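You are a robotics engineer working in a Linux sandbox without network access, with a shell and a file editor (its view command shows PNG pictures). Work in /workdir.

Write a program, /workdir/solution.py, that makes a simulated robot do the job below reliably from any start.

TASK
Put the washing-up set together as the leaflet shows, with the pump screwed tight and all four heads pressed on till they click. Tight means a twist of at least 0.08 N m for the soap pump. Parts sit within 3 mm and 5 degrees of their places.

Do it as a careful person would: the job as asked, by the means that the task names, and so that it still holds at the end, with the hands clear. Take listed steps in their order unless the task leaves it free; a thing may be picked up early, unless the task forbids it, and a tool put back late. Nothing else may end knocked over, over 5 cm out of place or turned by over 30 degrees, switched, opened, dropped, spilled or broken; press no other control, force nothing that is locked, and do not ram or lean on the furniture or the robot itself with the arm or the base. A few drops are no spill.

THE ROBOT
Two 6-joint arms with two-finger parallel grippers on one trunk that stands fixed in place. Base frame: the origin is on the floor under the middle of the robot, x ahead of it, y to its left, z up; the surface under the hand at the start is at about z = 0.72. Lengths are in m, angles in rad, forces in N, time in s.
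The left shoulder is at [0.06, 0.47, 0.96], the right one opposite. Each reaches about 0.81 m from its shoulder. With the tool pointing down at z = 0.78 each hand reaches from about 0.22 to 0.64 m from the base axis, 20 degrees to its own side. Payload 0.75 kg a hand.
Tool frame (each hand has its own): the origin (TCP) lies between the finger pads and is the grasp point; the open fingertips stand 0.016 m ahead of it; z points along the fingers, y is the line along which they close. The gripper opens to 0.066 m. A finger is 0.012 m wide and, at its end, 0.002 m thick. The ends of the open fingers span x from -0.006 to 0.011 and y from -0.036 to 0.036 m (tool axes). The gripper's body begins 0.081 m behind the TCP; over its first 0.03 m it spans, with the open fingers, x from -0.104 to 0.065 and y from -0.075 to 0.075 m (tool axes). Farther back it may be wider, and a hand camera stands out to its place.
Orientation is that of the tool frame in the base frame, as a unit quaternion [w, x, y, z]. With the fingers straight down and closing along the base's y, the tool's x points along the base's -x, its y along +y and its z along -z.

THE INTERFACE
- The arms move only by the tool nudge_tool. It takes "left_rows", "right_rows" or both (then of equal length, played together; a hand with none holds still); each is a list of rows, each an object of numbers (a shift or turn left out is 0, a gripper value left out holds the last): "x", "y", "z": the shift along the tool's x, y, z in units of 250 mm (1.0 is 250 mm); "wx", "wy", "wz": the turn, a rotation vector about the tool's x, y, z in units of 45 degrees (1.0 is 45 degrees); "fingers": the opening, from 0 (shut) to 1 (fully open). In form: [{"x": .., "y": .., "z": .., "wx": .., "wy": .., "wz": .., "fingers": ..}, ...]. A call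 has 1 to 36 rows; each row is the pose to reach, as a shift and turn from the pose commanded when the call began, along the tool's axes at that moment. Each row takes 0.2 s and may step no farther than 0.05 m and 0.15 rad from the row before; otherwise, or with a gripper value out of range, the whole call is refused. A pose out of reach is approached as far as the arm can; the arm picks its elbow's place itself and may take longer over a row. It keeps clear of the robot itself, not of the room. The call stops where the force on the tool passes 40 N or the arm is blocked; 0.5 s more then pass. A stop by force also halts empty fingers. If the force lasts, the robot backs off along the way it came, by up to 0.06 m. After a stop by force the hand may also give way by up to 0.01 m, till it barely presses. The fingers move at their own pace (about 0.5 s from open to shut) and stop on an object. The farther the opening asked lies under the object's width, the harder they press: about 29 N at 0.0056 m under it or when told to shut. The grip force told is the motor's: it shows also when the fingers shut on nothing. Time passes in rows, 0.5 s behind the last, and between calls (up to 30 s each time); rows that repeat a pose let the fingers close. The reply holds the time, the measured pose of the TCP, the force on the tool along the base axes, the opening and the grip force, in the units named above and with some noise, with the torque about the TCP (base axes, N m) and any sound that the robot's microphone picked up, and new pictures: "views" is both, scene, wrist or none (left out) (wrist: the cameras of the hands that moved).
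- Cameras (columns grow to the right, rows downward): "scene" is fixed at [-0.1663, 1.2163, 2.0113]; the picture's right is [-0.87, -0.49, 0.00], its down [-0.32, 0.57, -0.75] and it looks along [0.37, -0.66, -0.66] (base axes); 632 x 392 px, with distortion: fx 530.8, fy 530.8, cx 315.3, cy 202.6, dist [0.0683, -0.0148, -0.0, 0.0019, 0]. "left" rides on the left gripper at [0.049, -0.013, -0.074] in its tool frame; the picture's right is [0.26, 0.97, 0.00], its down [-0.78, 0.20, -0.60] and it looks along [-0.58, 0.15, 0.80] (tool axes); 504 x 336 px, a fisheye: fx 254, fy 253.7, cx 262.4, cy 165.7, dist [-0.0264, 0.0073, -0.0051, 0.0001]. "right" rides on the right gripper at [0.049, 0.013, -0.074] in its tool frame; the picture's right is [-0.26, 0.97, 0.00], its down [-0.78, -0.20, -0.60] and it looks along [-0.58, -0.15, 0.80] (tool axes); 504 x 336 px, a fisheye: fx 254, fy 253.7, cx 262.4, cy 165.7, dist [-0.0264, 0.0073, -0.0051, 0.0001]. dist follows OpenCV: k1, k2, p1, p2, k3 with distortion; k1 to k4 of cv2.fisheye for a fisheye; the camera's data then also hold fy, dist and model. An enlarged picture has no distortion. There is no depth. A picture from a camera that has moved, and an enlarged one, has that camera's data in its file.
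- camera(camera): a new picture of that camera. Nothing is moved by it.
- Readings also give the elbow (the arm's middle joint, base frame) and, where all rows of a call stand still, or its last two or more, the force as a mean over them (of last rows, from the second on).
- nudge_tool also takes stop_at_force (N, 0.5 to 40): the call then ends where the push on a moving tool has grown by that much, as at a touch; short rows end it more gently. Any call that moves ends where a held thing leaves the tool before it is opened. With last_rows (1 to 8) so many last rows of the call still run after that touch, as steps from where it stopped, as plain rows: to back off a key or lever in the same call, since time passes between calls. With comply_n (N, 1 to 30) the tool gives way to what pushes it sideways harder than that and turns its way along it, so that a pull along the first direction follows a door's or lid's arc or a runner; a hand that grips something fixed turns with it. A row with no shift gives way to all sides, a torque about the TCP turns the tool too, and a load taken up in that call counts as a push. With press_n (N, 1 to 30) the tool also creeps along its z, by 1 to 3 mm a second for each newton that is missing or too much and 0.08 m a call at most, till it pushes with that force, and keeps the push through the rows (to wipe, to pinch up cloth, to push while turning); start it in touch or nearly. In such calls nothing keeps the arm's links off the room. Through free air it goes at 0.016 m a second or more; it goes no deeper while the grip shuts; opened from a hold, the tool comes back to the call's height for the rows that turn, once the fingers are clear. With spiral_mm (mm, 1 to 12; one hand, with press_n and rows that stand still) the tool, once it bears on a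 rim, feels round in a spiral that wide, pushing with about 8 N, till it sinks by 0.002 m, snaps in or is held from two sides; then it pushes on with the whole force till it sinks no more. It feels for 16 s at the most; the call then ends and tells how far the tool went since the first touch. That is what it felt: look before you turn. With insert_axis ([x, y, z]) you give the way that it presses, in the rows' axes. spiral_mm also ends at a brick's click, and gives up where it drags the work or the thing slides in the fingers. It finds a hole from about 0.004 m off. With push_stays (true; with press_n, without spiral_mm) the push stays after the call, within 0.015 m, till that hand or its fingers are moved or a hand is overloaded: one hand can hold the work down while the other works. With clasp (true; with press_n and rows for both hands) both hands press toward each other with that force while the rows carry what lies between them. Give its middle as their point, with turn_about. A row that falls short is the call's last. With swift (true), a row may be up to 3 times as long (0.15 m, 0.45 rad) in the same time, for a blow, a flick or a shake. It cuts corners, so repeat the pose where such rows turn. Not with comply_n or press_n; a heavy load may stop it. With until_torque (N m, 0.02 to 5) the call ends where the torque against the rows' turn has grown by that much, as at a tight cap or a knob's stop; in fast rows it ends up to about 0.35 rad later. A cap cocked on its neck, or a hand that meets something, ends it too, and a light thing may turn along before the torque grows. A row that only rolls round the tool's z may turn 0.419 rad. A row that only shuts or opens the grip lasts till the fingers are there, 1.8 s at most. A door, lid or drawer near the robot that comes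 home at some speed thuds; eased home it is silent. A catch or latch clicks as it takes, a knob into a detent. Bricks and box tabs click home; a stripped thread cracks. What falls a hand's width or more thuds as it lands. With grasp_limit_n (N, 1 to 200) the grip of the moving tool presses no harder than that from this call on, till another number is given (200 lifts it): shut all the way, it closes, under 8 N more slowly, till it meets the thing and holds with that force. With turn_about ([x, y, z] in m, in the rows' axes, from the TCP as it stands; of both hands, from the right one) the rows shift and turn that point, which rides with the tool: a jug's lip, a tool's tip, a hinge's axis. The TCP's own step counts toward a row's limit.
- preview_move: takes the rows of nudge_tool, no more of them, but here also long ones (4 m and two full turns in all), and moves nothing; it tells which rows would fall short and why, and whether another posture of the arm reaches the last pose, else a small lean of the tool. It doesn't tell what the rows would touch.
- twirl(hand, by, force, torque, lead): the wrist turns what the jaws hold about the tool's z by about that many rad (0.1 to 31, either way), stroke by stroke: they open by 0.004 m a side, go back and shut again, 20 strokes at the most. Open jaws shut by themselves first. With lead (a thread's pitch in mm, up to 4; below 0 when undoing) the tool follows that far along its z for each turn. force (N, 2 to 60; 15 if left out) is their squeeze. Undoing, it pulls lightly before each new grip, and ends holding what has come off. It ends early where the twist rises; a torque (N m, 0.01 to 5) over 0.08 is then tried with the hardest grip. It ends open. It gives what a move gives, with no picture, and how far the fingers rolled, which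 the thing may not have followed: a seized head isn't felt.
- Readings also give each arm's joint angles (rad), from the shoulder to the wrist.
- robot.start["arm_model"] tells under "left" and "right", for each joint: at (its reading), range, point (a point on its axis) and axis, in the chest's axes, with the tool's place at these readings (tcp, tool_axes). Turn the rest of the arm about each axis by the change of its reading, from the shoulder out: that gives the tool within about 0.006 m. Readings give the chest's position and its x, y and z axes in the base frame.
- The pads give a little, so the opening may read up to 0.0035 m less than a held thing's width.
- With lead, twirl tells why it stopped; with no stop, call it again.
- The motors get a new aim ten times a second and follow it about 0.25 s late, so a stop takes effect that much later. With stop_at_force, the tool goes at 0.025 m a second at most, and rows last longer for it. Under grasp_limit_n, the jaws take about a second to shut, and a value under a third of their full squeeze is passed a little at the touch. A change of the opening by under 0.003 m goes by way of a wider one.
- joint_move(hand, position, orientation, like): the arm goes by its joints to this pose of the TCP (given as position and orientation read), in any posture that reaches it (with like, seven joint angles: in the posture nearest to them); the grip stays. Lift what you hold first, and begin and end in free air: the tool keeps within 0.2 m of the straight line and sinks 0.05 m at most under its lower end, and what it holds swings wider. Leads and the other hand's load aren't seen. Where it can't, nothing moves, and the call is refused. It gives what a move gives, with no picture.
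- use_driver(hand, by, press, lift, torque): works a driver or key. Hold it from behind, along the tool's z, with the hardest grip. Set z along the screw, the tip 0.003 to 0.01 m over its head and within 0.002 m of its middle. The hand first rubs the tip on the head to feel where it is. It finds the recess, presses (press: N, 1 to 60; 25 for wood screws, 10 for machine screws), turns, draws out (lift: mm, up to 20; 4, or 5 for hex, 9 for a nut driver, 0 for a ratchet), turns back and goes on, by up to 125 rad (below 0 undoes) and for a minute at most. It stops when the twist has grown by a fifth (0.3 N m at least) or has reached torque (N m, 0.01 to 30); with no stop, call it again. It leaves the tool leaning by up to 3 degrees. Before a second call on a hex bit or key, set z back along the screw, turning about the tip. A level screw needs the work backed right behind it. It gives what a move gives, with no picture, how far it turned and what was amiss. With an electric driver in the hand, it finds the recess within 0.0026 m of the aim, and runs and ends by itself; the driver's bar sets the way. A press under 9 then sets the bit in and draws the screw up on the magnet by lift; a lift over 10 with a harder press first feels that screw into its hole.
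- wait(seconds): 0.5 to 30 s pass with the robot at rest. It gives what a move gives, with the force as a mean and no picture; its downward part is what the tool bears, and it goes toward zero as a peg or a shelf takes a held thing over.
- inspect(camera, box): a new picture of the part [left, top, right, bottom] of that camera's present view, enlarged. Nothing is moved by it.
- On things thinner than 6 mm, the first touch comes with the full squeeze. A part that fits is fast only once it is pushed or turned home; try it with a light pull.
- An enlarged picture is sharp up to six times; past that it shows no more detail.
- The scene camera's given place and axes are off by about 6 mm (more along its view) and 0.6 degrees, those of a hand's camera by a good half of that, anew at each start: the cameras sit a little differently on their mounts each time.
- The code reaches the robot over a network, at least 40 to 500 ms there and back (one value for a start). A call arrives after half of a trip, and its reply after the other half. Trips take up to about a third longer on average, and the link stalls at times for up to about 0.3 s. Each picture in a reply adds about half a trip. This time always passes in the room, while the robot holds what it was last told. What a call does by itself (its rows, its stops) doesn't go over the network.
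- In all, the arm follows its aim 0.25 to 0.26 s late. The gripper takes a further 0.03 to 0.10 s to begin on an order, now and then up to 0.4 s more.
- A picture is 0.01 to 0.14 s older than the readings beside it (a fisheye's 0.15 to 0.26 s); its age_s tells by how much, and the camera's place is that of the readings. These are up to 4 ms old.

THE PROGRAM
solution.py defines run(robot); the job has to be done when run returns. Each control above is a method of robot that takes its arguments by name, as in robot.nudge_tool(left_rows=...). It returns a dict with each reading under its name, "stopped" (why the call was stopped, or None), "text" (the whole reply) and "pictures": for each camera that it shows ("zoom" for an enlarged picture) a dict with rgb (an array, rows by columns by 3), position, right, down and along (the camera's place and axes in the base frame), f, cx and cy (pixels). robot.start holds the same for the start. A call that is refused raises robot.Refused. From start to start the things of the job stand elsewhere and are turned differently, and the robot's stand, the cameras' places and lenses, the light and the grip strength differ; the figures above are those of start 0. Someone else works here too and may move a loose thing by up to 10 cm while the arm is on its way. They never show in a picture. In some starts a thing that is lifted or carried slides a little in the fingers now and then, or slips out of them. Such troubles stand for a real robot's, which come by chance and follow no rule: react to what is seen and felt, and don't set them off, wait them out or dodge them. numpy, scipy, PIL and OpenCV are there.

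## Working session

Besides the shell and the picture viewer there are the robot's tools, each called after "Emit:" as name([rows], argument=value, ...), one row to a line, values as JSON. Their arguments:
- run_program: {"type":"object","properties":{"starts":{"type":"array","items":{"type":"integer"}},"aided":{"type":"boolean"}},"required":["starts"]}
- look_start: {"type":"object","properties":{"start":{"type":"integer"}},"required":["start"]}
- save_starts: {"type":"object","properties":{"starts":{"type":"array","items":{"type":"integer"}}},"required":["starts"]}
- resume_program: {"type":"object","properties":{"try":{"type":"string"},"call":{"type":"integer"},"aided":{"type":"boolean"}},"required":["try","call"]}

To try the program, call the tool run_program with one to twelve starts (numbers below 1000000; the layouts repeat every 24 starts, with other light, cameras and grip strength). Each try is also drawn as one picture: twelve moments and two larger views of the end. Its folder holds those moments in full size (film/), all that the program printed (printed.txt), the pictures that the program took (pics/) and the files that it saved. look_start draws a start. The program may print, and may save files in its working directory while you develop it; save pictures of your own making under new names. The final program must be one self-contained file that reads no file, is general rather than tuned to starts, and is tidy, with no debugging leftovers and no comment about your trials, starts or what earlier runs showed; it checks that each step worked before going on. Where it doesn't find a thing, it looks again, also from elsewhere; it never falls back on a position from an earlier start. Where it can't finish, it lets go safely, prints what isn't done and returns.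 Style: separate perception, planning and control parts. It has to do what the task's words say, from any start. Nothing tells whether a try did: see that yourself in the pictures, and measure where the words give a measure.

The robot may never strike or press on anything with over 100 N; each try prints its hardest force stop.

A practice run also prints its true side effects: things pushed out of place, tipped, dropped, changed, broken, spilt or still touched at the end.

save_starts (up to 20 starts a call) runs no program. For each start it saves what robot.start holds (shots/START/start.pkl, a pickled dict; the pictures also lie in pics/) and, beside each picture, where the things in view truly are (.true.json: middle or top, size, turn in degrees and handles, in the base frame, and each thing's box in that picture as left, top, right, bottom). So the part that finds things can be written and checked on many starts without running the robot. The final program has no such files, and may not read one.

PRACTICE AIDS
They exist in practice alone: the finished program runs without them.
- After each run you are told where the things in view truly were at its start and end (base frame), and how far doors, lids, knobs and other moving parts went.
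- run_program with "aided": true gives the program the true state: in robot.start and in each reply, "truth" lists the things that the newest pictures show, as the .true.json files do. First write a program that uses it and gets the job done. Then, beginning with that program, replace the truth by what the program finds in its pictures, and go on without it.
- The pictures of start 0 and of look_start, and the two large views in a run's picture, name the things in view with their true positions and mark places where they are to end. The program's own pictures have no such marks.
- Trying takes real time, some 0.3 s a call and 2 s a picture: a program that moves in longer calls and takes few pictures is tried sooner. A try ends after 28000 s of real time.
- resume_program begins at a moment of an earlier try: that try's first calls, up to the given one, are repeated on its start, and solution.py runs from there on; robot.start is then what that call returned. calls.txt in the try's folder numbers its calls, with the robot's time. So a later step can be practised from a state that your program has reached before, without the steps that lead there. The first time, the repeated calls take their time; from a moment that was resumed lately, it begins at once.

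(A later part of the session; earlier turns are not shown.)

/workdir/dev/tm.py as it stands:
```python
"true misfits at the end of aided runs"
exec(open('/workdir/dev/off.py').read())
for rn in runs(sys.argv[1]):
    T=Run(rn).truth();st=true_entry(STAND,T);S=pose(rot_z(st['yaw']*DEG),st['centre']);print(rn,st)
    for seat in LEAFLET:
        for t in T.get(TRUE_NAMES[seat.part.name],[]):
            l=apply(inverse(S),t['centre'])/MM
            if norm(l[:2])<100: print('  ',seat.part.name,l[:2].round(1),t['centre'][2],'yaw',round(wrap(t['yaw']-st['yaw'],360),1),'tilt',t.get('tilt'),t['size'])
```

Emit:
run_program(starts=[0,2,4,5,6,8,9,13], aided=true)

```text
start 0: the program ran to its end; ended at 1856 s after 974 calls; force stops 0; side effects: none; picture: runs/032_start0/film.png
truly, at the start (base frame, m): stone sink stand middle [0.373, 0.003, 0.748], turned 129.0 degrees; white sponge holder middle [0.66, 0.41, 0.76], turned 174.0 degrees; green divider middle [0.493, 0.225, 0.768], turned -90.0 degrees; green divider middle [0.552, 0.225, 0.768], turned -90.0 degrees; green soap dispenser middle [0.376, 0.419, 0.744], turned 6.0 degrees; pink sponge block middle [0.37, 0.311, 0.762], turned 104.0 degrees; blue scouring block middle [0.621, 0.326, 0.771], turned 25.0 degrees; teal tipped brush handle middle [0.695, -0.385, 0.784], turned -90.0 degrees; orange tipped brush handle middle [0.695, -0.225, 0.784], turned -90.0 degrees; purple tipped brush handle middle [0.695, -0.305, 0.784], turned -90.0 degrees; soap pump middle [0.562, 0.457, 0.736], turned 17.0 degrees; pump head middle [0.595, 0.152, 0.73], turned -121.0 degrees; teal bottle brush head middle [0.538, -0.256, 0.764], turned 35.0 degrees; orange pot brush head middle [0.556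, -0.471, 0.745], turned 179.0 degrees; purple sponge head middle [0.395, -0.287, 0.739], turned 77.0 degrees; beech drying board middle [0.6, 0.295, 0.749], turned -90.0 degrees
truly, at the end (base frame, m): stone sink stand middle [0.341, 0.031, 0.748], turned 118.0 degrees; white sponge holder middle [0.365, 0.043, 0.763], turned 118.0 degrees; green divider middle [0.37, 0.033, 0.775], turned 28.0 degrees; green divider middle [0.352, 0.068, 0.775], turned 28.0 degrees; green soap dispenser middle [0.384, 0.009, 0.786], turned -62.0 degrees; pink sponge block middle [0.362, 0.05, 0.778], turned 118.0 degrees; blue scouring block middle [0.343, 0.084, 0.778], turned -62.0 degrees; teal tipped brush handle middle [0.332, -0.048, 0.795], turned -32.0 degrees; orange tipped brush handle middle [0.302, 0.009, 0.795], turned -77.0 degrees; purple tipped brush handle middle [0.271, 0.067, 0.795], turned -67.0 degrees; soap pump middle [0.384, 0.009, 0.807], turned 28.0 degrees; pump head middle [0.393, 0.014, 0.864], turned 118.0 degrees; teal bottle brush head middle [0.333, -0.049, 0.876], turned 65.0 degrees; orange pot brush head middle [0.302, 0.009, 0.866], turned -92.0 degrees; purple sponge head middle [0.271, 0.066, 0.873], turned 147.0 degrees; walnut drying board middle [0.6, -0.305, 0.737], turned -90.0 degrees
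The washing-up set is put together.
calls 974 real 1828 in calls 1597 cpu 158

start 2: the program ran to its end; ended at 1543 s after 972 calls; force stops 0; side effects: none; picture: runs/032_start2/film.png
truly, at the start (base frame, m): stone sink stand middle [0.539, -0.121, 0.748], turned 70.0 degrees; white sponge holder middle [0.565, 0.104, 0.76], turned 102.0 degrees; green divider middle [0.443, 0.125, 0.768], turned -90.0 degrees; green divider middle [0.502, 0.125, 0.768], turned -90.0 degrees; green soap dispenser middle [0.377, 0.22, 0.775], turned -141.0 degrees; pink sponge block middle [0.481, 0.25, 0.771], turned -147.0 degrees; blue scouring block middle [0.386, 0.357, 0.762], turned 125.0 degrees; teal tipped brush handle middle [0.645, -0.485, 0.784], turned -90.0 degrees; orange tipped brush handle middle [0.645, -0.325, 0.784], turned -90.0 degrees; purple tipped brush handle middle [0.645, -0.405, 0.784], turned -90.0 degrees; soap pump middle [0.701, 0.306, 0.735], turned 162.0 degrees; pump head middle [0.549, 0.346, 0.729], turned -162.0 degrees; teal bottle brush head middle [0.451, -0.326, 0.764], turned -17.0 degrees; orange pot brush head middle [0.639, -0.635, 0.745], turned -109.0 degrees; purple sponge head middle [0.421, -0.438, 0.762], turned -180.0 degrees; walnut drying board middle [0.55, -0.405, 0.737], turned -90.0 degrees
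truly, at the end (base frame, m): stone sink stand middle [0.321, -0.026, 0.748], turned 75.0 degrees; white sponge holder middle [0.347, -0.033, 0.763], turned 74.0 degrees; green divider middle [0.345, -0.044, 0.775], turned -16.0 degrees; green divider middle [0.355, -0.007, 0.775], turned -16.0 degrees; green soap dispenser middle [0.337, -0.071, 0.786], turned -15.0 degrees; pink sponge block middle [0.351, -0.025, 0.778], turned 75.0 degrees; blue scouring block middle [0.36, 0.012, 0.778], turned 75.0 degrees; teal tipped brush handle middle [0.261, -0.078, 0.795], turned -9.0 degrees; orange tipped brush handle middle [0.278, -0.014, 0.795], turned -43.0 degrees; purple tipped brush handle middle [0.295, 0.048, 0.795], turned -16.0 degrees; soap pump middle [0.337, -0.071, 0.807], turned 16.0 degrees; pump head middle [0.347, -0.074, 0.864], turned 74.0 degrees; teal bottle brush head middle [0.262, -0.077, 0.875], turned 14.0 degrees; orange pot brush head middle [0.278, -0.015, 0.866], turned 19.0 degrees; purple sponge head middle [0.295, 0.049, 0.873], turned -164.0 degrees; walnut drying board middle [0.55, -0.405, 0.737], turned -90.0 degrees
The washing-up set is put together.
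calls 972 real 1688 in calls 1414 cpu 184

start 4: the program ran to its end; ended at 1848 s after 1177 calls; force stops 0; side effects: none; picture: runs/032_start4/film.png
truly, at the start (base frame, m): stone sink stand middle [0.548, -0.111, 0.748], turned 90.0 degrees; white sponge holder middle [0.684, 0.244, 0.76], turned -113.0 degrees; green divider middle [0.442, 0.125, 0.768], turned -90.0 degrees; green divider middle [0.502, 0.125, 0.768], turned -90.0 degrees; green soap dispenser middle [0.585, 0.085, 0.779], turned 68.0 degrees; pink sponge block middle [0.426, -0.067, 0.762], turned 79.0 degrees; blue scouring block middle [0.312, 0.294, 0.762], turned -41.0 degrees; teal tipped brush handle middle [0.645, -0.485, 0.784], turned -90.0 degrees; orange tipped brush handle middle [0.645, -0.325, 0.784], turned -90.0 degrees; purple tipped brush handle middle [0.645, -0.405, 0.784], turned -90.0 degrees; soap pump middle [0.482, 0.209, 0.744], turned -57.0 degrees; pump head middle [0.653, -0.095, 0.73], turned -168.0 degrees; teal bottle brush head middle [0.772, -0.344, 0.738], turned 102.0 degrees; orange pot brush head middle [0.497, -0.344, 0.754], turned 139.0 degrees; purple sponge head middle [0.347, -0.056, 0.753], turned -20.0 degrees; walnut drying board middle [0.55, -0.405, 0.737], turned -90.0 degrees
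truly, at the end (base frame, m): stone sink stand middle [0.298, 0.028, 0.748], turned 80.0 degrees; white sponge holder middle [0.324, 0.023, 0.763], turned 80.0 degrees; green divider middle [0.321, 0.011, 0.775], turned -10.0 degrees; green divider middle [0.329, 0.05, 0.775], turned -10.0 degrees; green soap dispenser middle [0.318, -0.016, 0.786], turned -9.0 degrees; pink sponge block middle [0.326, 0.031, 0.778], turned 80.0 degrees; blue scouring block middle [0.332, 0.069, 0.778], turned -101.0 degrees; teal tipped brush handle middle [0.242, -0.028, 0.795], turned -29.0 degrees; orange tipped brush handle middle [0.253, 0.036, 0.795], turned -37.0 degrees; purple tipped brush handle middle [0.265, 0.1, 0.795], turned -28.0 degrees; soap pump middle [0.318, -0.016, 0.807], turned 28.0 degrees; pump head middle [0.328, -0.018, 0.864], turned 80.0 degrees; teal bottle brush head middle [0.242, -0.028, 0.875], turned 97.0 degrees; orange pot brush head middle [0.254, 0.037, 0.866], turned -164.0 degrees; purple sponge head middle [0.265, 0.1, 0.873], turned 72.0 degrees; walnut drying board middle [0.55, -0.405, 0.737], turned -90.0 degrees
Trouble: the pump does not go all the way down.
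Trouble: the pump does not go all the way down.
The washing-up set is put together.
calls 1177 real 1867 in calls 1585 cpu 197

start 5: the program ran to its end; ended at 1623 s after 1094 calls; force stops 0; side effects: none; picture: runs/032_start5/film.png
truly, at the start (base frame, m): stone sink stand middle [0.562, -0.031, 0.748], turned -66.0 degrees; white sponge holder middle [0.623, 0.421, 0.76], turned 97.0 degrees; green divider middle [0.442, 0.225, 0.768], turned -90.0 degrees; green divider middle [0.502, 0.225, 0.768], turned -90.0 degrees; green soap dispenser middle [0.358, 0.101, 0.77], turned -80.0 degrees; pink sponge block middle [0.364, 0.181, 0.762], turned -80.0 degrees; blue scouring block middle [0.363, 0.376, 0.734], turned -66.0 degrees; teal tipped brush handle middle [0.645, -0.385, 0.784], turned -90.0 degrees; orange tipped brush handle middle [0.645, -0.225, 0.784], turned -90.0 degrees; purple tipped brush handle middle [0.645, -0.305, 0.784], turned -90.0 degrees; soap pump middle [0.37, 0.03, 0.735], turned -32.0 degrees; pump head middle [0.544, 0.135, 0.73], turned 1.0 degrees; teal bottle brush head middle [0.348, -0.076, 0.755], turned -43.0 degrees; orange pot brush head middle [0.457, -0.252, 0.754], turned -153.0 degrees; purple sponge head middle [0.586, -0.362, 0.762], turned -4.0 degrees; walnut drying board middle [0.55, -0.305, 0.737], turned -90.0 degrees
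truly, at the end (base frame, m): stone sink stand middle [0.334, -0.004, 0.748], turned -46.0 degrees; white sponge holder middle [0.314, -0.023, 0.763], turned -47.0 degrees; green divider middle [0.333, -0.044, 0.775], turned 44.0 degrees; green divider middle [0.306, -0.016, 0.775], turned -137.0 degrees; green soap dispenser middle [0.288, 0.005, 0.786], turned -47.0 degrees; pink sponge block middle [0.32, -0.029, 0.778], turned -46.0 degrees; blue scouring block middle [0.347, -0.057, 0.778], turned -46.0 degrees; teal tipped brush handle middle [0.322, 0.074, 0.795], turned -61.0 degrees; orange tipped brush handle middle [0.367, 0.026, 0.795], turned -18.0 degrees; purple tipped brush handle middle [0.411, -0.02, 0.795], turned -49.0 degrees; soap pump middle [0.288, 0.005, 0.807], turned -112.0 degrees; pump head middle [0.28, -0.002, 0.864], turned -46.0 degrees; teal bottle brush head middle [0.322, 0.074, 0.875], turned 2.0 degrees; orange pot brush head middle [0.367, 0.026, 0.866], turned -144.0 degrees; purple sponge head middle [0.412, -0.019, 0.873], turned 67.0 degrees; beech drying board middle [0.55, 0.295, 0.749], turned -90.0 degrees
Trouble: the pump does not go all the way down.
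The washing-up set is put together.
calls 1094 real 1747 in calls 1514 cpu 169

start 6: the program ran to its end; ended at 1536 s after 970 calls; force stops 0; side effects: none; picture: runs/032_start6/film.png
truly, at the start (base frame, m): stone sink stand middle [0.524, -0.054, 0.748], turned 1.0 degrees; white sponge holder middle [0.703, 0.334, 0.759], turned -11.0 degrees; green divider middle [0.443, 0.225, 0.768], turned -90.0 degrees; green divider middle [0.502, 0.225, 0.768], turned -90.0 degrees; green soap dispenser middle [0.338, 0.282, 0.77], turned -14.0 degrees; pink sponge block middle [0.321, 0.162, 0.762], turned 151.0 degrees; blue scouring block middle [0.43, 0.363, 0.771], turned -141.0 degrees; teal tipped brush handle middle [0.645, -0.385, 0.784], turned -90.0 degrees; orange tipped brush handle middle [0.645, -0.225, 0.784], turned -90.0 degrees; purple tipped brush handle middle [0.645, -0.305, 0.784], turned -90.0 degrees; soap pump middle [0.499, 0.148, 0.735], turned -71.0 degrees; pump head middle [0.465, 0.086, 0.73], turned 165.0 degrees; teal bottle brush head middle [0.423, -0.269, 0.764], turned 70.0 degrees; orange pot brush head middle [0.477, -0.462, 0.745], turned -54.0 degrees; purple sponge head middle [0.371, -0.041, 0.753], turned -68.0 degrees; beech drying board middle [0.55, 0.295, 0.749], turned -90.0 degrees
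truly, at the end (base frame, m): stone sink stand middle [0.322, 0.023, 0.748], turned 7.0 degrees; white sponge holder middle [0.325, -0.004, 0.763], turned 7.0 degrees; green divider middle [0.314, -0.005, 0.775], turned -83.0 degrees; green divider middle [0.352, -0.002, 0.775], turned -83.0 degrees; green soap dispenser middle [0.287, -0.01, 0.786], turned 7.0 degrees; pink sponge block middle [0.333, -0.004, 0.778], turned -173.0 degrees; blue scouring block middle [0.372, 0.002, 0.778], turned -172.0 degrees; teal tipped brush handle middle [0.252, 0.06, 0.795], turned -52.0 degrees; orange tipped brush handle middle [0.316, 0.068, 0.796], turned -53.0 degrees; purple tipped brush handle middle [0.38, 0.076, 0.796], turned -50.0 degrees; soap pump middle [0.287, -0.01, 0.807], turned -23.0 degrees; pump head middle [0.288, -0.02, 0.864], turned 7.0 degrees; teal bottle brush head middle [0.252, 0.061, 0.875], turned 77.0 degrees; orange pot brush head middle [0.477, -0.462, 0.745], turned -54.0 degrees; purple sponge head middle [0.496, -0.348, 0.762], turned -85.0 degrees; walnut drying board middle [0.55, -0.305, 0.737], turned -90.0 degrees
Trouble: the orange head is not where it was.
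Trouble: the orange head is not where it was.
Trouble: the orange head is not where it was.
Trouble: the orange head is not where it was.
Trouble: the orange head is not where it was.
Trouble: the orange head is not where it was.
Trouble: the orange head is not where it was.
Giving up: the orange head is not where it was.
Not done: orange head on orange handle, purple head on purple handle.
calls 970 real 1614 in calls 1321 cpu 196

start 8: the program ran to its end; ended at 1183 s after 819 calls; force stops 0; side effects: none; picture: runs/032_start8/film.png
truly, at the start (base frame, m): stone sink stand middle [0.402, -0.087, 0.748], turned -96.0 degrees; white sponge holder middle [0.642, 0.129, 0.76], turned -36.0 degrees; green divider middle [0.493, 0.175, 0.768], turned -90.0 degrees; green divider middle [0.552, 0.175, 0.768], turned -90.0 degrees; green soap dispenser middle [0.706, 0.355, 0.779], turned -59.0 degrees; pink sponge block middle [0.646, 0.461, 0.762], turned 78.0 degrees; blue scouring block middle [0.403, 0.291, 0.734], turned -125.0 degrees; teal tipped brush handle middle [0.695, -0.435, 0.784], turned -90.0 degrees; orange tipped brush handle middle [0.695, -0.275, 0.784], turned -90.0 degrees; purple tipped brush handle middle [0.695, -0.355, 0.784], turned -90.0 degrees; soap pump middle [0.568, 0.017, 0.735], turned -23.0 degrees; pump head middle [0.467, 0.063, 0.73], turned -30.0 degrees; teal bottle brush head middle [0.533, -0.282, 0.764], turned -108.0 degrees; orange pot brush head middle [0.57, -0.531, 0.745], turned -17.0 degrees; purple sponge head middle [0.797, -0.402, 0.753], turned -132.0 degrees; beech drying board middle [0.6, 0.245, 0.749], turned -90.0 degrees
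truly, at the end (base frame, m): stone sink stand middle [0.312, -0.012, 0.748], turned -89.0 degrees; white sponge holder middle [0.285, -0.012, 0.763], turned -89.0 degrees; green divider middle [0.286, -0.039, 0.775], turned 1.0 degrees; green divider middle [0.284, 0.0, 0.775], turned 1.0 degrees; green soap dispenser middle [0.284, 0.027, 0.786], turned -179.0 degrees; pink sponge block middle [0.285, -0.021, 0.778], turned 91.0 degrees; blue scouring block middle [0.286, -0.059, 0.778], turned 91.0 degrees; teal tipped brush handle middle [0.695, -0.435, 0.784], turned -90.0 degrees; orange tipped brush handle middle [0.695, -0.275, 0.784], turned -90.0 degrees; purple tipped brush handle middle [0.695, -0.355, 0.784], turned -90.0 degrees; soap pump middle [0.284, 0.027, 0.807], turned -113.0 degrees; pump head middle [0.274, 0.027, 0.865], turned -88.0 degrees; teal bottle brush head middle [0.533, -0.282, 0.764], turned -108.0 degrees; orange pot brush head middle [0.57, -0.531, 0.745], turned -17.0 degrees; purple sponge head middle [0.797, -0.402, 0.753], turned -132.0 degrees; walnut drying board middle [0.6, -0.355, 0.737], turned -90.0 degrees
Trouble: a move ended early: stopped in row 8 (left hand): the held thing left the tool; the commanded pose is now the measured one.
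Trouble: an arm has no free way to where it should go.
Trouble: an arm has no free way to where it should go.
Trouble: an arm has no free way to where it should go.
Trouble: an arm has no free way to where it should go.
Trouble: an arm has no free way to where it should go.
Giving up: an arm has no free way to where it should go.
Not done: teal handle on stand, orange handle on stand, purple handle on stand, teal head on teal handle, orange head on orange handle, purple head on purple handle.
calls 819 real 1289 in calls 1028 cpu 166

start 9: the program ran to its end; ended at 1730 s after 1045 calls; force stops 0; side effects: none; picture: runs/032_start9/film.png
truly, at the start (base frame, m): stone sink stand middle [0.474, -0.071, 0.748], turned 6.0 degrees; white sponge holder middle [0.757, 0.248, 0.758], turned -18.0 degrees; green divider middle [0.492, 0.175, 0.768], turned -90.0 degrees; green divider middle [0.552, 0.175, 0.768], turned -90.0 degrees; green soap dispenser middle [0.354, 0.128, 0.77], turned -145.0 degrees; pink sponge block middle [0.587, 0.306, 0.771], turned 28.0 degrees; blue scouring block middle [0.4, 0.299, 0.734], turned -52.0 degrees; teal tipped brush handle middle [0.695, -0.435, 0.784], turned -90.0 degrees; orange tipped brush handle middle [0.695, -0.275, 0.784], turned -90.0 degrees; purple tipped brush handle middle [0.695, -0.355, 0.784], turned -90.0 degrees; soap pump middle [0.672, 0.364, 0.744], turned -32.0 degrees; pump head middle [0.428, 0.06, 0.73], turned 91.0 degrees; teal bottle brush head middle [0.602, -0.341, 0.764], turned 30.0 degrees; orange pot brush head middle [0.44, -0.275, 0.745], turned 8.0 degrees; purple sponge head middle [0.654, -0.522, 0.753], turned -144.0 degrees; walnut drying board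 middle [0.6, -0.355, 0.737], turned -90.0 degrees
truly, at the end (base frame, m): stone sink stand middle [0.341, 0.02, 0.748], turned 26.0 degrees; white sponge holder middle [0.353, -0.005, 0.763], turned 26.0 degrees; green divider middle [0.342, -0.009, 0.775], turned -64.0 degrees; green divider middle [0.378, 0.007, 0.775], turned -64.0 degrees; green soap dispenser middle [0.317, -0.02, 0.786], turned 116.0 degrees; pink sponge block middle [0.361, -0.002, 0.778], turned 26.0 degrees; blue scouring block middle [0.396, 0.016, 0.778], turned -154.0 degrees; teal tipped brush handle middle [0.263, 0.031, 0.795], turned -37.0 degrees; orange tipped brush handle middle [0.321, 0.061, 0.795], turned -97.0 degrees; purple tipped brush handle middle [0.38, 0.089, 0.795], turned -61.0 degrees; soap pump middle [0.317, -0.02, 0.807], turned 40.0 degrees; pump head middle [0.322, -0.029, 0.866], turned 28.0 degrees; teal bottle brush head middle [0.263, 0.032, 0.875], turned 86.0 degrees; orange pot brush head middle [0.321, 0.061, 0.866], turned 72.0 degrees; purple sponge head middle [0.38, 0.09, 0.873], turned -67.0 degrees; walnut drying board middle [0.6, -0.355, 0.737], turned -90.0 degrees
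The washing-up set is put together.
calls 1045 real 1731 in calls 1470 cpu 173

start 13: the program ran to its end; ended at 1173 s after 768 calls; force stops 0; side effects: none; picture: runs/032_start13/film.png
truly, at the start (base frame, m): stone sink stand middle [0.547, 0.01, 0.748], turned 93.0 degrees; white sponge holder middle [0.704, 0.371, 0.757], turned -91.0 degrees; green divider middle [0.442, 0.225, 0.768], turned -90.0 degrees; green divider middle [0.502, 0.225, 0.768], turned -90.0 degrees; green soap dispenser middle [0.495, 0.391, 0.779], turned 118.0 degrees; pink sponge block middle [0.619, 0.361, 0.771], turned -43.0 degrees; blue scouring block middle [0.416, 0.098, 0.762], turned -110.0 degrees; teal tipped brush handle middle [0.645, -0.385, 0.784], turned -90.0 degrees; orange tipped brush handle middle [0.645, -0.225, 0.784], turned -90.0 degrees; purple tipped brush handle middle [0.645, -0.305, 0.784], turned -90.0 degrees; soap pump middle [0.347, 0.123, 0.735], turned -84.0 degrees; pump head middle [0.608, 0.234, 0.739], turned 51.0 degrees; teal bottle brush head middle [0.32, -0.362, 0.738], turned 94.0 degrees; orange pot brush head middle [0.506, -0.34, 0.754], turned -27.0 degrees; purple sponge head middle [0.383, -0.132, 0.753], turned -172.0 degrees; walnut drying board middle [0.55, -0.305, 0.737], turned -90.0 degrees
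truly, at the end (base frame, m): stone sink stand middle [0.299, 0.042, 0.748], turned 101.0 degrees; white sponge holder middle [0.516, 0.049, 0.751], turned -122.0 degrees; green divider middle [0.442, 0.225, 0.768], turned -90.0 degrees; green divider middle [0.502, 0.225, 0.768], turned -90.0 degrees; green soap dispenser middle [0.495, 0.391, 0.779], turned 118.0 degrees; pink sponge block middle [0.619, 0.361, 0.771], turned -43.0 degrees; blue scouring block middle [0.522, 0.495, 0.762], turned -90.0 degrees; teal tipped brush handle middle [0.645, -0.385, 0.784], turned -90.0 degrees; purple tipped brush handle middle [0.645, -0.305, 0.784], turned -90.0 degrees; soap pump middle [0.515, 0.296, 0.743], turned -142.0 degrees; pump head middle [0.608, 0.234, 0.739], turned 51.0 degrees; teal bottle brush head middle [0.32, -0.362, 0.738], turned 94.0 degrees; orange pot brush head middle [0.506, -0.34, 0.754], turned -27.0 degrees; purple sponge head middle [0.383, -0.132, 0.753], turned -172.0 degrees; walnut drying board middle [0.55, -0.305, 0.737], turned -90.0 degrees; beech drying board middle [0.55, 0.295, 0.749], turned -90.0 degrees
Trouble: a move ended early: stopped in row 1 (left hand): the held thing left the tool; the commanded pose is now the measured one.
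Trouble: there is no good grip for the holder.
Trouble: there is no good grip for the holder.
Trouble: there is no good grip for the holder.
Trouble: there is no good grip for the holder.
Trouble: there is no good grip for the holder.
Trouble: there is no good grip for the holder.
Giving up: there is no good grip for the holder.
Not done: holder on stand, divider 1 on holder, divider 2 on holder, dispenser on holder, pump on dispenser, pump head on pump, blue block on holder, pink block on holder, teal handle on stand, orange handle on stand, purple handle on stand, teal head on teal handle, orange head on orange handle, purple head on purple handle.
calls 768 real 1217 in calls 911 cpu 204
```

```bash
cd /workdir && ls && wc -l src/*.py && python dev/tm.py '032*' | head -150
```

```text
build.sh
dev
n.sh
pics
rep.py
runs
shots
show.py
solution.py
src
start0
tmp
   125 src/a_geometry.py
   128 src/b_shape.py
   233 src/c_parts.py
    83 src/d_arm.py
    96 src/e_belief.py
   281 src/f_vision.py
   227 src/g_world.py
   167 src/h_finding.py
   249 src/i_routes.py
   245 src/j_grasps.py
   195 src/k_motion.py
   160 src/l_scout.py
   138 src/m_hands.py
   174 src/n_fitting.py
   230 src/o_job.py
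  2731 total
032_start0 {'name': 'stone sink stand', 'centre': [0.341, 0.031, 0.748], 'size': [0.2, 0.14, 0.055], 'yaw': 118.0, 'tilt': 0, 'foot_top_z': [0.72, 0.775]}
   holder [ -0.7 -26.8] 0.763 yaw 0.0 tilt 0 [0.136, 0.06, 0.062]
   divider 1 [-11.8 -26.5] 0.775 yaw -90.0 tilt 0 [0.053, 0.003, 0.078]
   divider 1 [ 27.5 -27.1] 0.775 yaw -90.0 tilt 0 [0.053, 0.003, 0.078]
   divider 2 [-11.8 -26.5] 0.775 yaw -90.0 tilt 0 [0.053, 0.003, 0.078]
   divider 2 [ 27.5 -27.1] 0.775 yaw -90.0 tilt 0 [0.053, 0.003, 0.078]
   dispenser [-39.6 -27.6] 0.786 yaw -180.0 tilt 0 [0.048, 0.048, 0.101]
   pump [-39.6 -27.6] 0.807 yaw -90.0 tilt 0 [0.031, 0.031, 0.115]
   pump head [-39.4 -37.9] 0.864 yaw 0.0 tilt 1 [0.022, 0.043, 0.02]
   blue block [ 45.9 -26.6] 0.778 yaw -180.0 tilt 0 [0.029, 0.046, 0.085]
   pink block [  6.9 -27.5] 0.778 yaw 0.0 tilt 0 [0.029, 0.046, 0.085]
   teal handle [-65.5  45. ] 0.795 yaw -150.0 tilt 0 [0.018, 0.018, 0.111]
   orange handle [-1.1 44.8] 0.795 yaw 165.0 tilt 0 [0.018, 0.018, 0.111]
   purple handle [64.6 44.9] 0.795 yaw 175.0 tilt 0 [0.018, 0.018, 0.111]
   teal head [-66.9  44.6] 0.876 yaw -53.0 tilt 2 [0.036, 0.036, 0.07]
   orange head [-1.1 44.8] 0.866 yaw 150.0 tilt 1 [0.046, 0.046, 0.051]
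   purple head [63.8 45.4] 0.873 yaw 29.0 tilt 1 [0.038, 0.038, 0.066]
032_start2 {'name': 'stone sink stand', 'centre': [0.321, -0.026, 0.748], 'size': [0.2, 0.14, 0.055], 'yaw': 75.0, 'tilt': 0, 'foot_top_z': [0.72, 0.775]}
   holder [ -0.  -26.9] 0.763 yaw -1.0 tilt 0 [0.136, 0.06, 0.062]
   divider 1 [-11.2 -27.8] 0.775 yaw -91.0 tilt 0 [0.053, 0.003, 0.078]
   divider 1 [ 27.2 -27.9] 0.775 yaw -91.0 tilt 0 [0.053, 0.003, 0.078]
   divider 2 [-11.2 -27.8] 0.775 yaw -91.0 tilt 0 [0.053, 0.003, 0.078]
   divider 2 [ 27.2 -27.9] 0.775 yaw -91.0 tilt 0 [0.053, 0.003, 0.078]
   dispenser [-39.3 -27.1] 0.786 yaw -90.0 tilt 0 [0.048, 0.048, 0.101]
   pump [-39.3 -27.1] 0.807 yaw -59.0 tilt 0 [0.031, 0.031, 0.115]
   pump head [-39.6 -37.5] 0.864 yaw -1.0 tilt 1 [0.022, 0.043, 0.02]
   blue block [ 46.8 -27.8] 0.778 yaw 0.0 tilt 0 [0.029, 0.046, 0.085]
   pink block [  8.7 -28.7] 0.778 yaw 0.0 tilt 0 [0.029, 0.046, 0.085]
   teal handle [-65.8  44.5] 0.795 yaw -84.0 tilt 0 [0.018, 0.018, 0.111]
   orange handle [ 0.5 44.6] 0.795 yaw -118.0 tilt 0 [0.018, 0.018, 0.111]
   purple handle [64.7 44.3] 0.795 yaw -91.0 tilt 0 [0.018, 0.018, 0.111]
   teal head [-64.5  43.8] 0.875 yaw -61.0 tilt 1 [0.036, 0.036, 0.07]
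   orange head [-0.5 44.4] 0.866 yaw -56.0 tilt 0 [0.046, 0.046, 0.051]
   purple head [65.7 44.5] 0.873 yaw 121.0 tilt 1 [0.038, 0.038, 0.066]
032_start4 {'name': 'stone sink stand', 'centre': [0.298, 0.028, 0.748], 'size': [0.2, 0.14, 0.055], 'yaw': 80.0, 'tilt': 0, 'foot_top_z': [0.72, 0.775]}
   holder [ -0.4 -26.5] 0.763 yaw 0.0 tilt 0 [0.136, 0.06, 0.062]
   divider 1 [-12.7 -25.6] 0.775 yaw -90.0 tilt 0 [0.053, 0.003, 0.078]
   divider 1 [ 27.  -26.7] 0.775 yaw -90.0 tilt 0 [0.053, 0.003, 0.078]
   divider 2 [-12.7 -25.6] 0.775 yaw -90.0 tilt 0 [0.053, 0.003, 0.078]
   divider 2 [ 27.  -26.7] 0.775 yaw -90.0 tilt 0 [0.053, 0.003, 0.078]
   dispenser [-39.9 -27.3] 0.786 yaw -89.0 tilt 0 [0.048, 0.048, 0.101]
   pump [-39.9 -27.3] 0.807 yaw -52.0 tilt 0 [0.031, 0.031, 0.115]
   pump head [-40.1 -37.5] 0.864 yaw 0.0 tilt 1 [0.022, 0.043, 0.02]
   blue block [ 46.3 -26.4] 0.778 yaw 179.0 tilt 0 [0.029, 0.046, 0.085]
   pink block [  7.8 -27.1] 0.778 yaw 0.0 tilt 0 [0.029, 0.046, 0.085]
   teal handle [-64.9  45.4] 0.795 yaw -109.0 tilt 0 [0.018, 0.018, 0.111]
   orange handle [ 0.1 45.7] 0.795 yaw -117.0 tilt 0 [0.018, 0.018, 0.111]
   purple handle [65.2 45. ] 0.795 yaw -108.0 tilt 0 [0.018, 0.018, 0.111]
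   teal head [-64.9  45.4] 0.875 yaw 17.0 tilt 0 [0.036, 0.036, 0.07]
   orange head [ 1.2 44.9] 0.866 yaw 116.0 tilt 1 [0.046, 0.046, 0.051]
   purple head [65.2 45. ] 0.873 yaw -8.0 tilt 0 [0.038, 0.038, 0.066]
032_start5 {'name': 'stone sink stand', 'centre': [0.334, -0.004, 0.748], 'size': [0.2, 0.14, 0.055], 'yaw': -46.0, 'tilt': 0, 'foot_top_z': [0.72, 0.775]}
   holder [ -0.2 -27.6] 0.763 yaw -1.0 tilt 0 [0.136, 0.06, 0.062]
   divider 1 [ 28.1 -28.5] 0.775 yaw 90.0 tilt 0 [0.053, 0.003, 0.078]
   divider 1 [-10.8 -28.5] 0.775 yaw -91.0 tilt 0 [0.053, 0.003, 0.078]
   divider 2 [ 28.1 -28.5] 0.775 yaw 90.0 tilt 0 [0.053, 0.003, 0.078]
   divider 2 [-10.8 -28.5] 0.775 yaw -91.0 tilt 0 [0.053, 0.003, 0.078]
   dispenser [-38.4 -26.8] 0.786 yaw -1.0 tilt 0 [0.048, 0.048, 0.101]
   pump [-38.4 -26.8] 0.807 yaw -66.0 tilt 0 [0.031, 0.031, 0.115]
   pump head [-39.  -37.5] 0.864 yaw 0.0 tilt 0 [0.022, 0.043, 0.02]
   blue block [ 47.2 -27.5] 0.778 yaw 0.0 tilt 180 [0.029, 0.046, 0.085]
   pink block [  8.3 -27.4] 0.778 yaw 0.0 tilt 0 [0.029, 0.046, 0.085]
   teal handle [-64.4  45.6] 0.795 yaw -15.0 tilt 0 [0.018, 0.018, 0.111]
   orange handle [ 1.3 44.6] 0.795 yaw 28.0 tilt 0 [0.018, 0.018, 0.111]
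   purple handle [65.  44.3] 0.795 yaw -3.0 tilt 0 [0.018, 0.018, 0.111]
   teal head [-64.4  45.6] 0.875 yaw 48.0 tilt 1 [0.036, 0.036, 0.07]
   orange head [ 1.3 44.6] 0.866 yaw -98.0 tilt 1 [0.046, 0.046, 0.051]
   purple head [65.  45.7] 0.873 yaw 113.0 tilt 2 [0.038, 0.038, 0.066]
032_start6 {'name': 'stone sink stand', 'centre': [0.322, 0.023, 0.748], 'size': [0.2, 0.14, 0.055], 'yaw': 7.0, 'tilt': 0, 'foot_top_z': [0.72, 0.775]}
   holder [ -0.3 -27.2] 0.763 yaw 0.0 tilt 0 [0.136, 0.06, 0.062]
   divider 1 [-11.4 -26.8] 0.775 yaw -90.0 tilt 0 [0.053, 0.003, 0.078]
   divider 1 [ 26.7 -28.5] 0.775 yaw -90.0 tilt 0 [0.053, 0.003, 0.078]
   divider 2 [-11.4 -26.8] 0.775 yaw -90.0 tilt 0 [0.053, 0.003, 0.078]
   divider 2 [ 26.7 -28.5] 0.775 yaw -90.0 tilt 0 [0.053, 0.003, 0.078]
   dispenser [-38.8 -28.5] 0.786 yaw 0.0 tilt 0 [0.048, 0.048, 0.101]
   pump [-38.8 -28.5] 0.807 yaw -30.0 tilt 0 [0.031, 0.031, 0.115]
   pump head [-39.  -38.5] 0.864 yaw 0.0 tilt 2 [0.022, 0.043, 0.02]
   blue block [ 47.1 -26.9] 0.778 yaw -179.0 tilt 0 [0.029, 0.046, 0.085]
   pink block [  7.6 -28.1] 0.778 yaw -180.0 tilt 0 [0.029, 0.046, 0.085]
   teal handle [-65.   45.3] 0.795 yaw -59.0 tilt 0 [0.018, 0.018, 0.111]
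   orange handle [-0.5 45.4] 0.796 yaw -60.0 tilt 0 [0.018, 0.018, 0.111]
   purple handle [64.  45.5] 0.796 yaw -57.0 tilt 0 [0.018, 0.018, 0.111]
   teal head [-64.8  46.2] 0.875 yaw 70.0 tilt 2 [0.036, 0.036, 0.07]
032_start8 {'name': 'stone sink stand', 'centre': [0.312, -0.012, 0.748], 'size': [0.2, 0.14, 0.055], 'yaw': -89.0, 'tilt': 0, 'foot_top_z': [0.72, 0.775]}
   holder [ -0.5 -27. ] 0.763 yaw 0.0 tilt 0 [0.136, 0.06, 0.062]
   divider 1 [ 26.5 -26.5] 0.775 yaw 90.0 tilt 0 [0.053, 0.003, 0.078]
   divider 1 [-12.5 -27.8] 0.775 yaw 90.0 tilt 0 [0.053, 0.003, 0.078]
   divider 2 [ 26.5 -26.5] 0.775 yaw 90.0 tilt 0 [0.053, 0.003, 0.078]
   divider 2 [-12.5 -27.8] 0.775 yaw 90.0 tilt 0 [0.053, 0.003, 0.078]
   dispenser [-39.5 -27.3] 0.786 yaw -90.0 tilt 0 [0.048, 0.048, 0.101]
   pump [-39.5 -27.3] 0.807 yaw -24.0 tilt 0 [0.031, 0.031, 0.115]
   pump head [-39.7 -37.3] 0.865 yaw 1.0 tilt 1 [0.022, 0.043, 0.02]
   blue block [ 46.5 -26.8] 0.778 yaw -180.0 tilt 180 [0.029, 0.046, 0.085]
   pink block [  8.5 -27.2] 0.778 yaw -180.0 tilt 0 [0.029, 0.046, 0.085]
032_start9 {'name': 'stone sink stand', 'centre': [0.341, 0.02, 0.748], 'size': [0.2, 0.14, 0.055], 'yaw': 26.0, 'tilt': 0, 'foot_top_z': [0.72, 0.775]}
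   holder [ -0.2 -27.7] 0.763 yaw 0.0 tilt 0 [0.136, 0.06, 0.062]
   divider 1 [-11.8 -26.5] 0.775 yaw -90.0 tilt 0 [0.053, 0.003, 0.078]
   divider 1 [ 27.6 -27.9] 0.775 yaw -90.0 tilt 0 [0.053, 0.003, 0.078]
   divider 2 [-11.8 -26.5] 0.775 yaw -90.0 tilt 0 [0.053, 0.003, 0.078]
   divider 2 [ 27.6 -27.9] 0.775 yaw -90.0 tilt 0 [0.053, 0.003, 0.078]
   dispenser [-39.1 -25.4] 0.786 yaw 90.0 tilt 0 [0.048, 0.048, 0.101]
   pump [-39.1 -25.4] 0.807 yaw 14.0 tilt 0 [0.031, 0.031, 0.115]
   pump head [-38.6 -35.7] 0.866 yaw 2.0 tilt 1 [0.022, 0.043, 0.02]
   blue block [ 47.7 -27.7] 0.778 yaw -180.0 tilt 180 [0.029, 0.046, 0.085]
   pink block [  8.3 -28.5] 0.778 yaw 0.0 tilt 0 [0.029, 0.046, 0.085]
   teal handle [-65.3  44.1] 0.795 yaw -63.0 tilt 0 [0.018, 0.018, 0.111]
   orange handle [-0.  45.6] 0.795 yaw -123.0 tilt 0 [0.018, 0.018, 0.111]
   purple handle [65.3 44.9] 0.795 yaw -87.0 tilt 0 [0.018, 0.018, 0.111]
   teal head [-64.8  45. ] 0.875 yaw 60.0 tilt 2 [0.036, 0.036, 0.07]
   orange head [-0.  45.6] 0.866 yaw 46.0 tilt 0 [0.046, 0.046, 0.051]
   purple head [65.7 45.8] 0.873 yaw -93.0 tilt 1 [0.038, 0.038, 0.066]
032_start13 {'name': 'stone sink stand', 'centre': [0.299, 0.042, 0.748], 'size': [0.2, 0.14, 0.055], 'yaw': 101.0, 'tilt': 0, 'foot_top_z': [0.72, 0.775]}
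```

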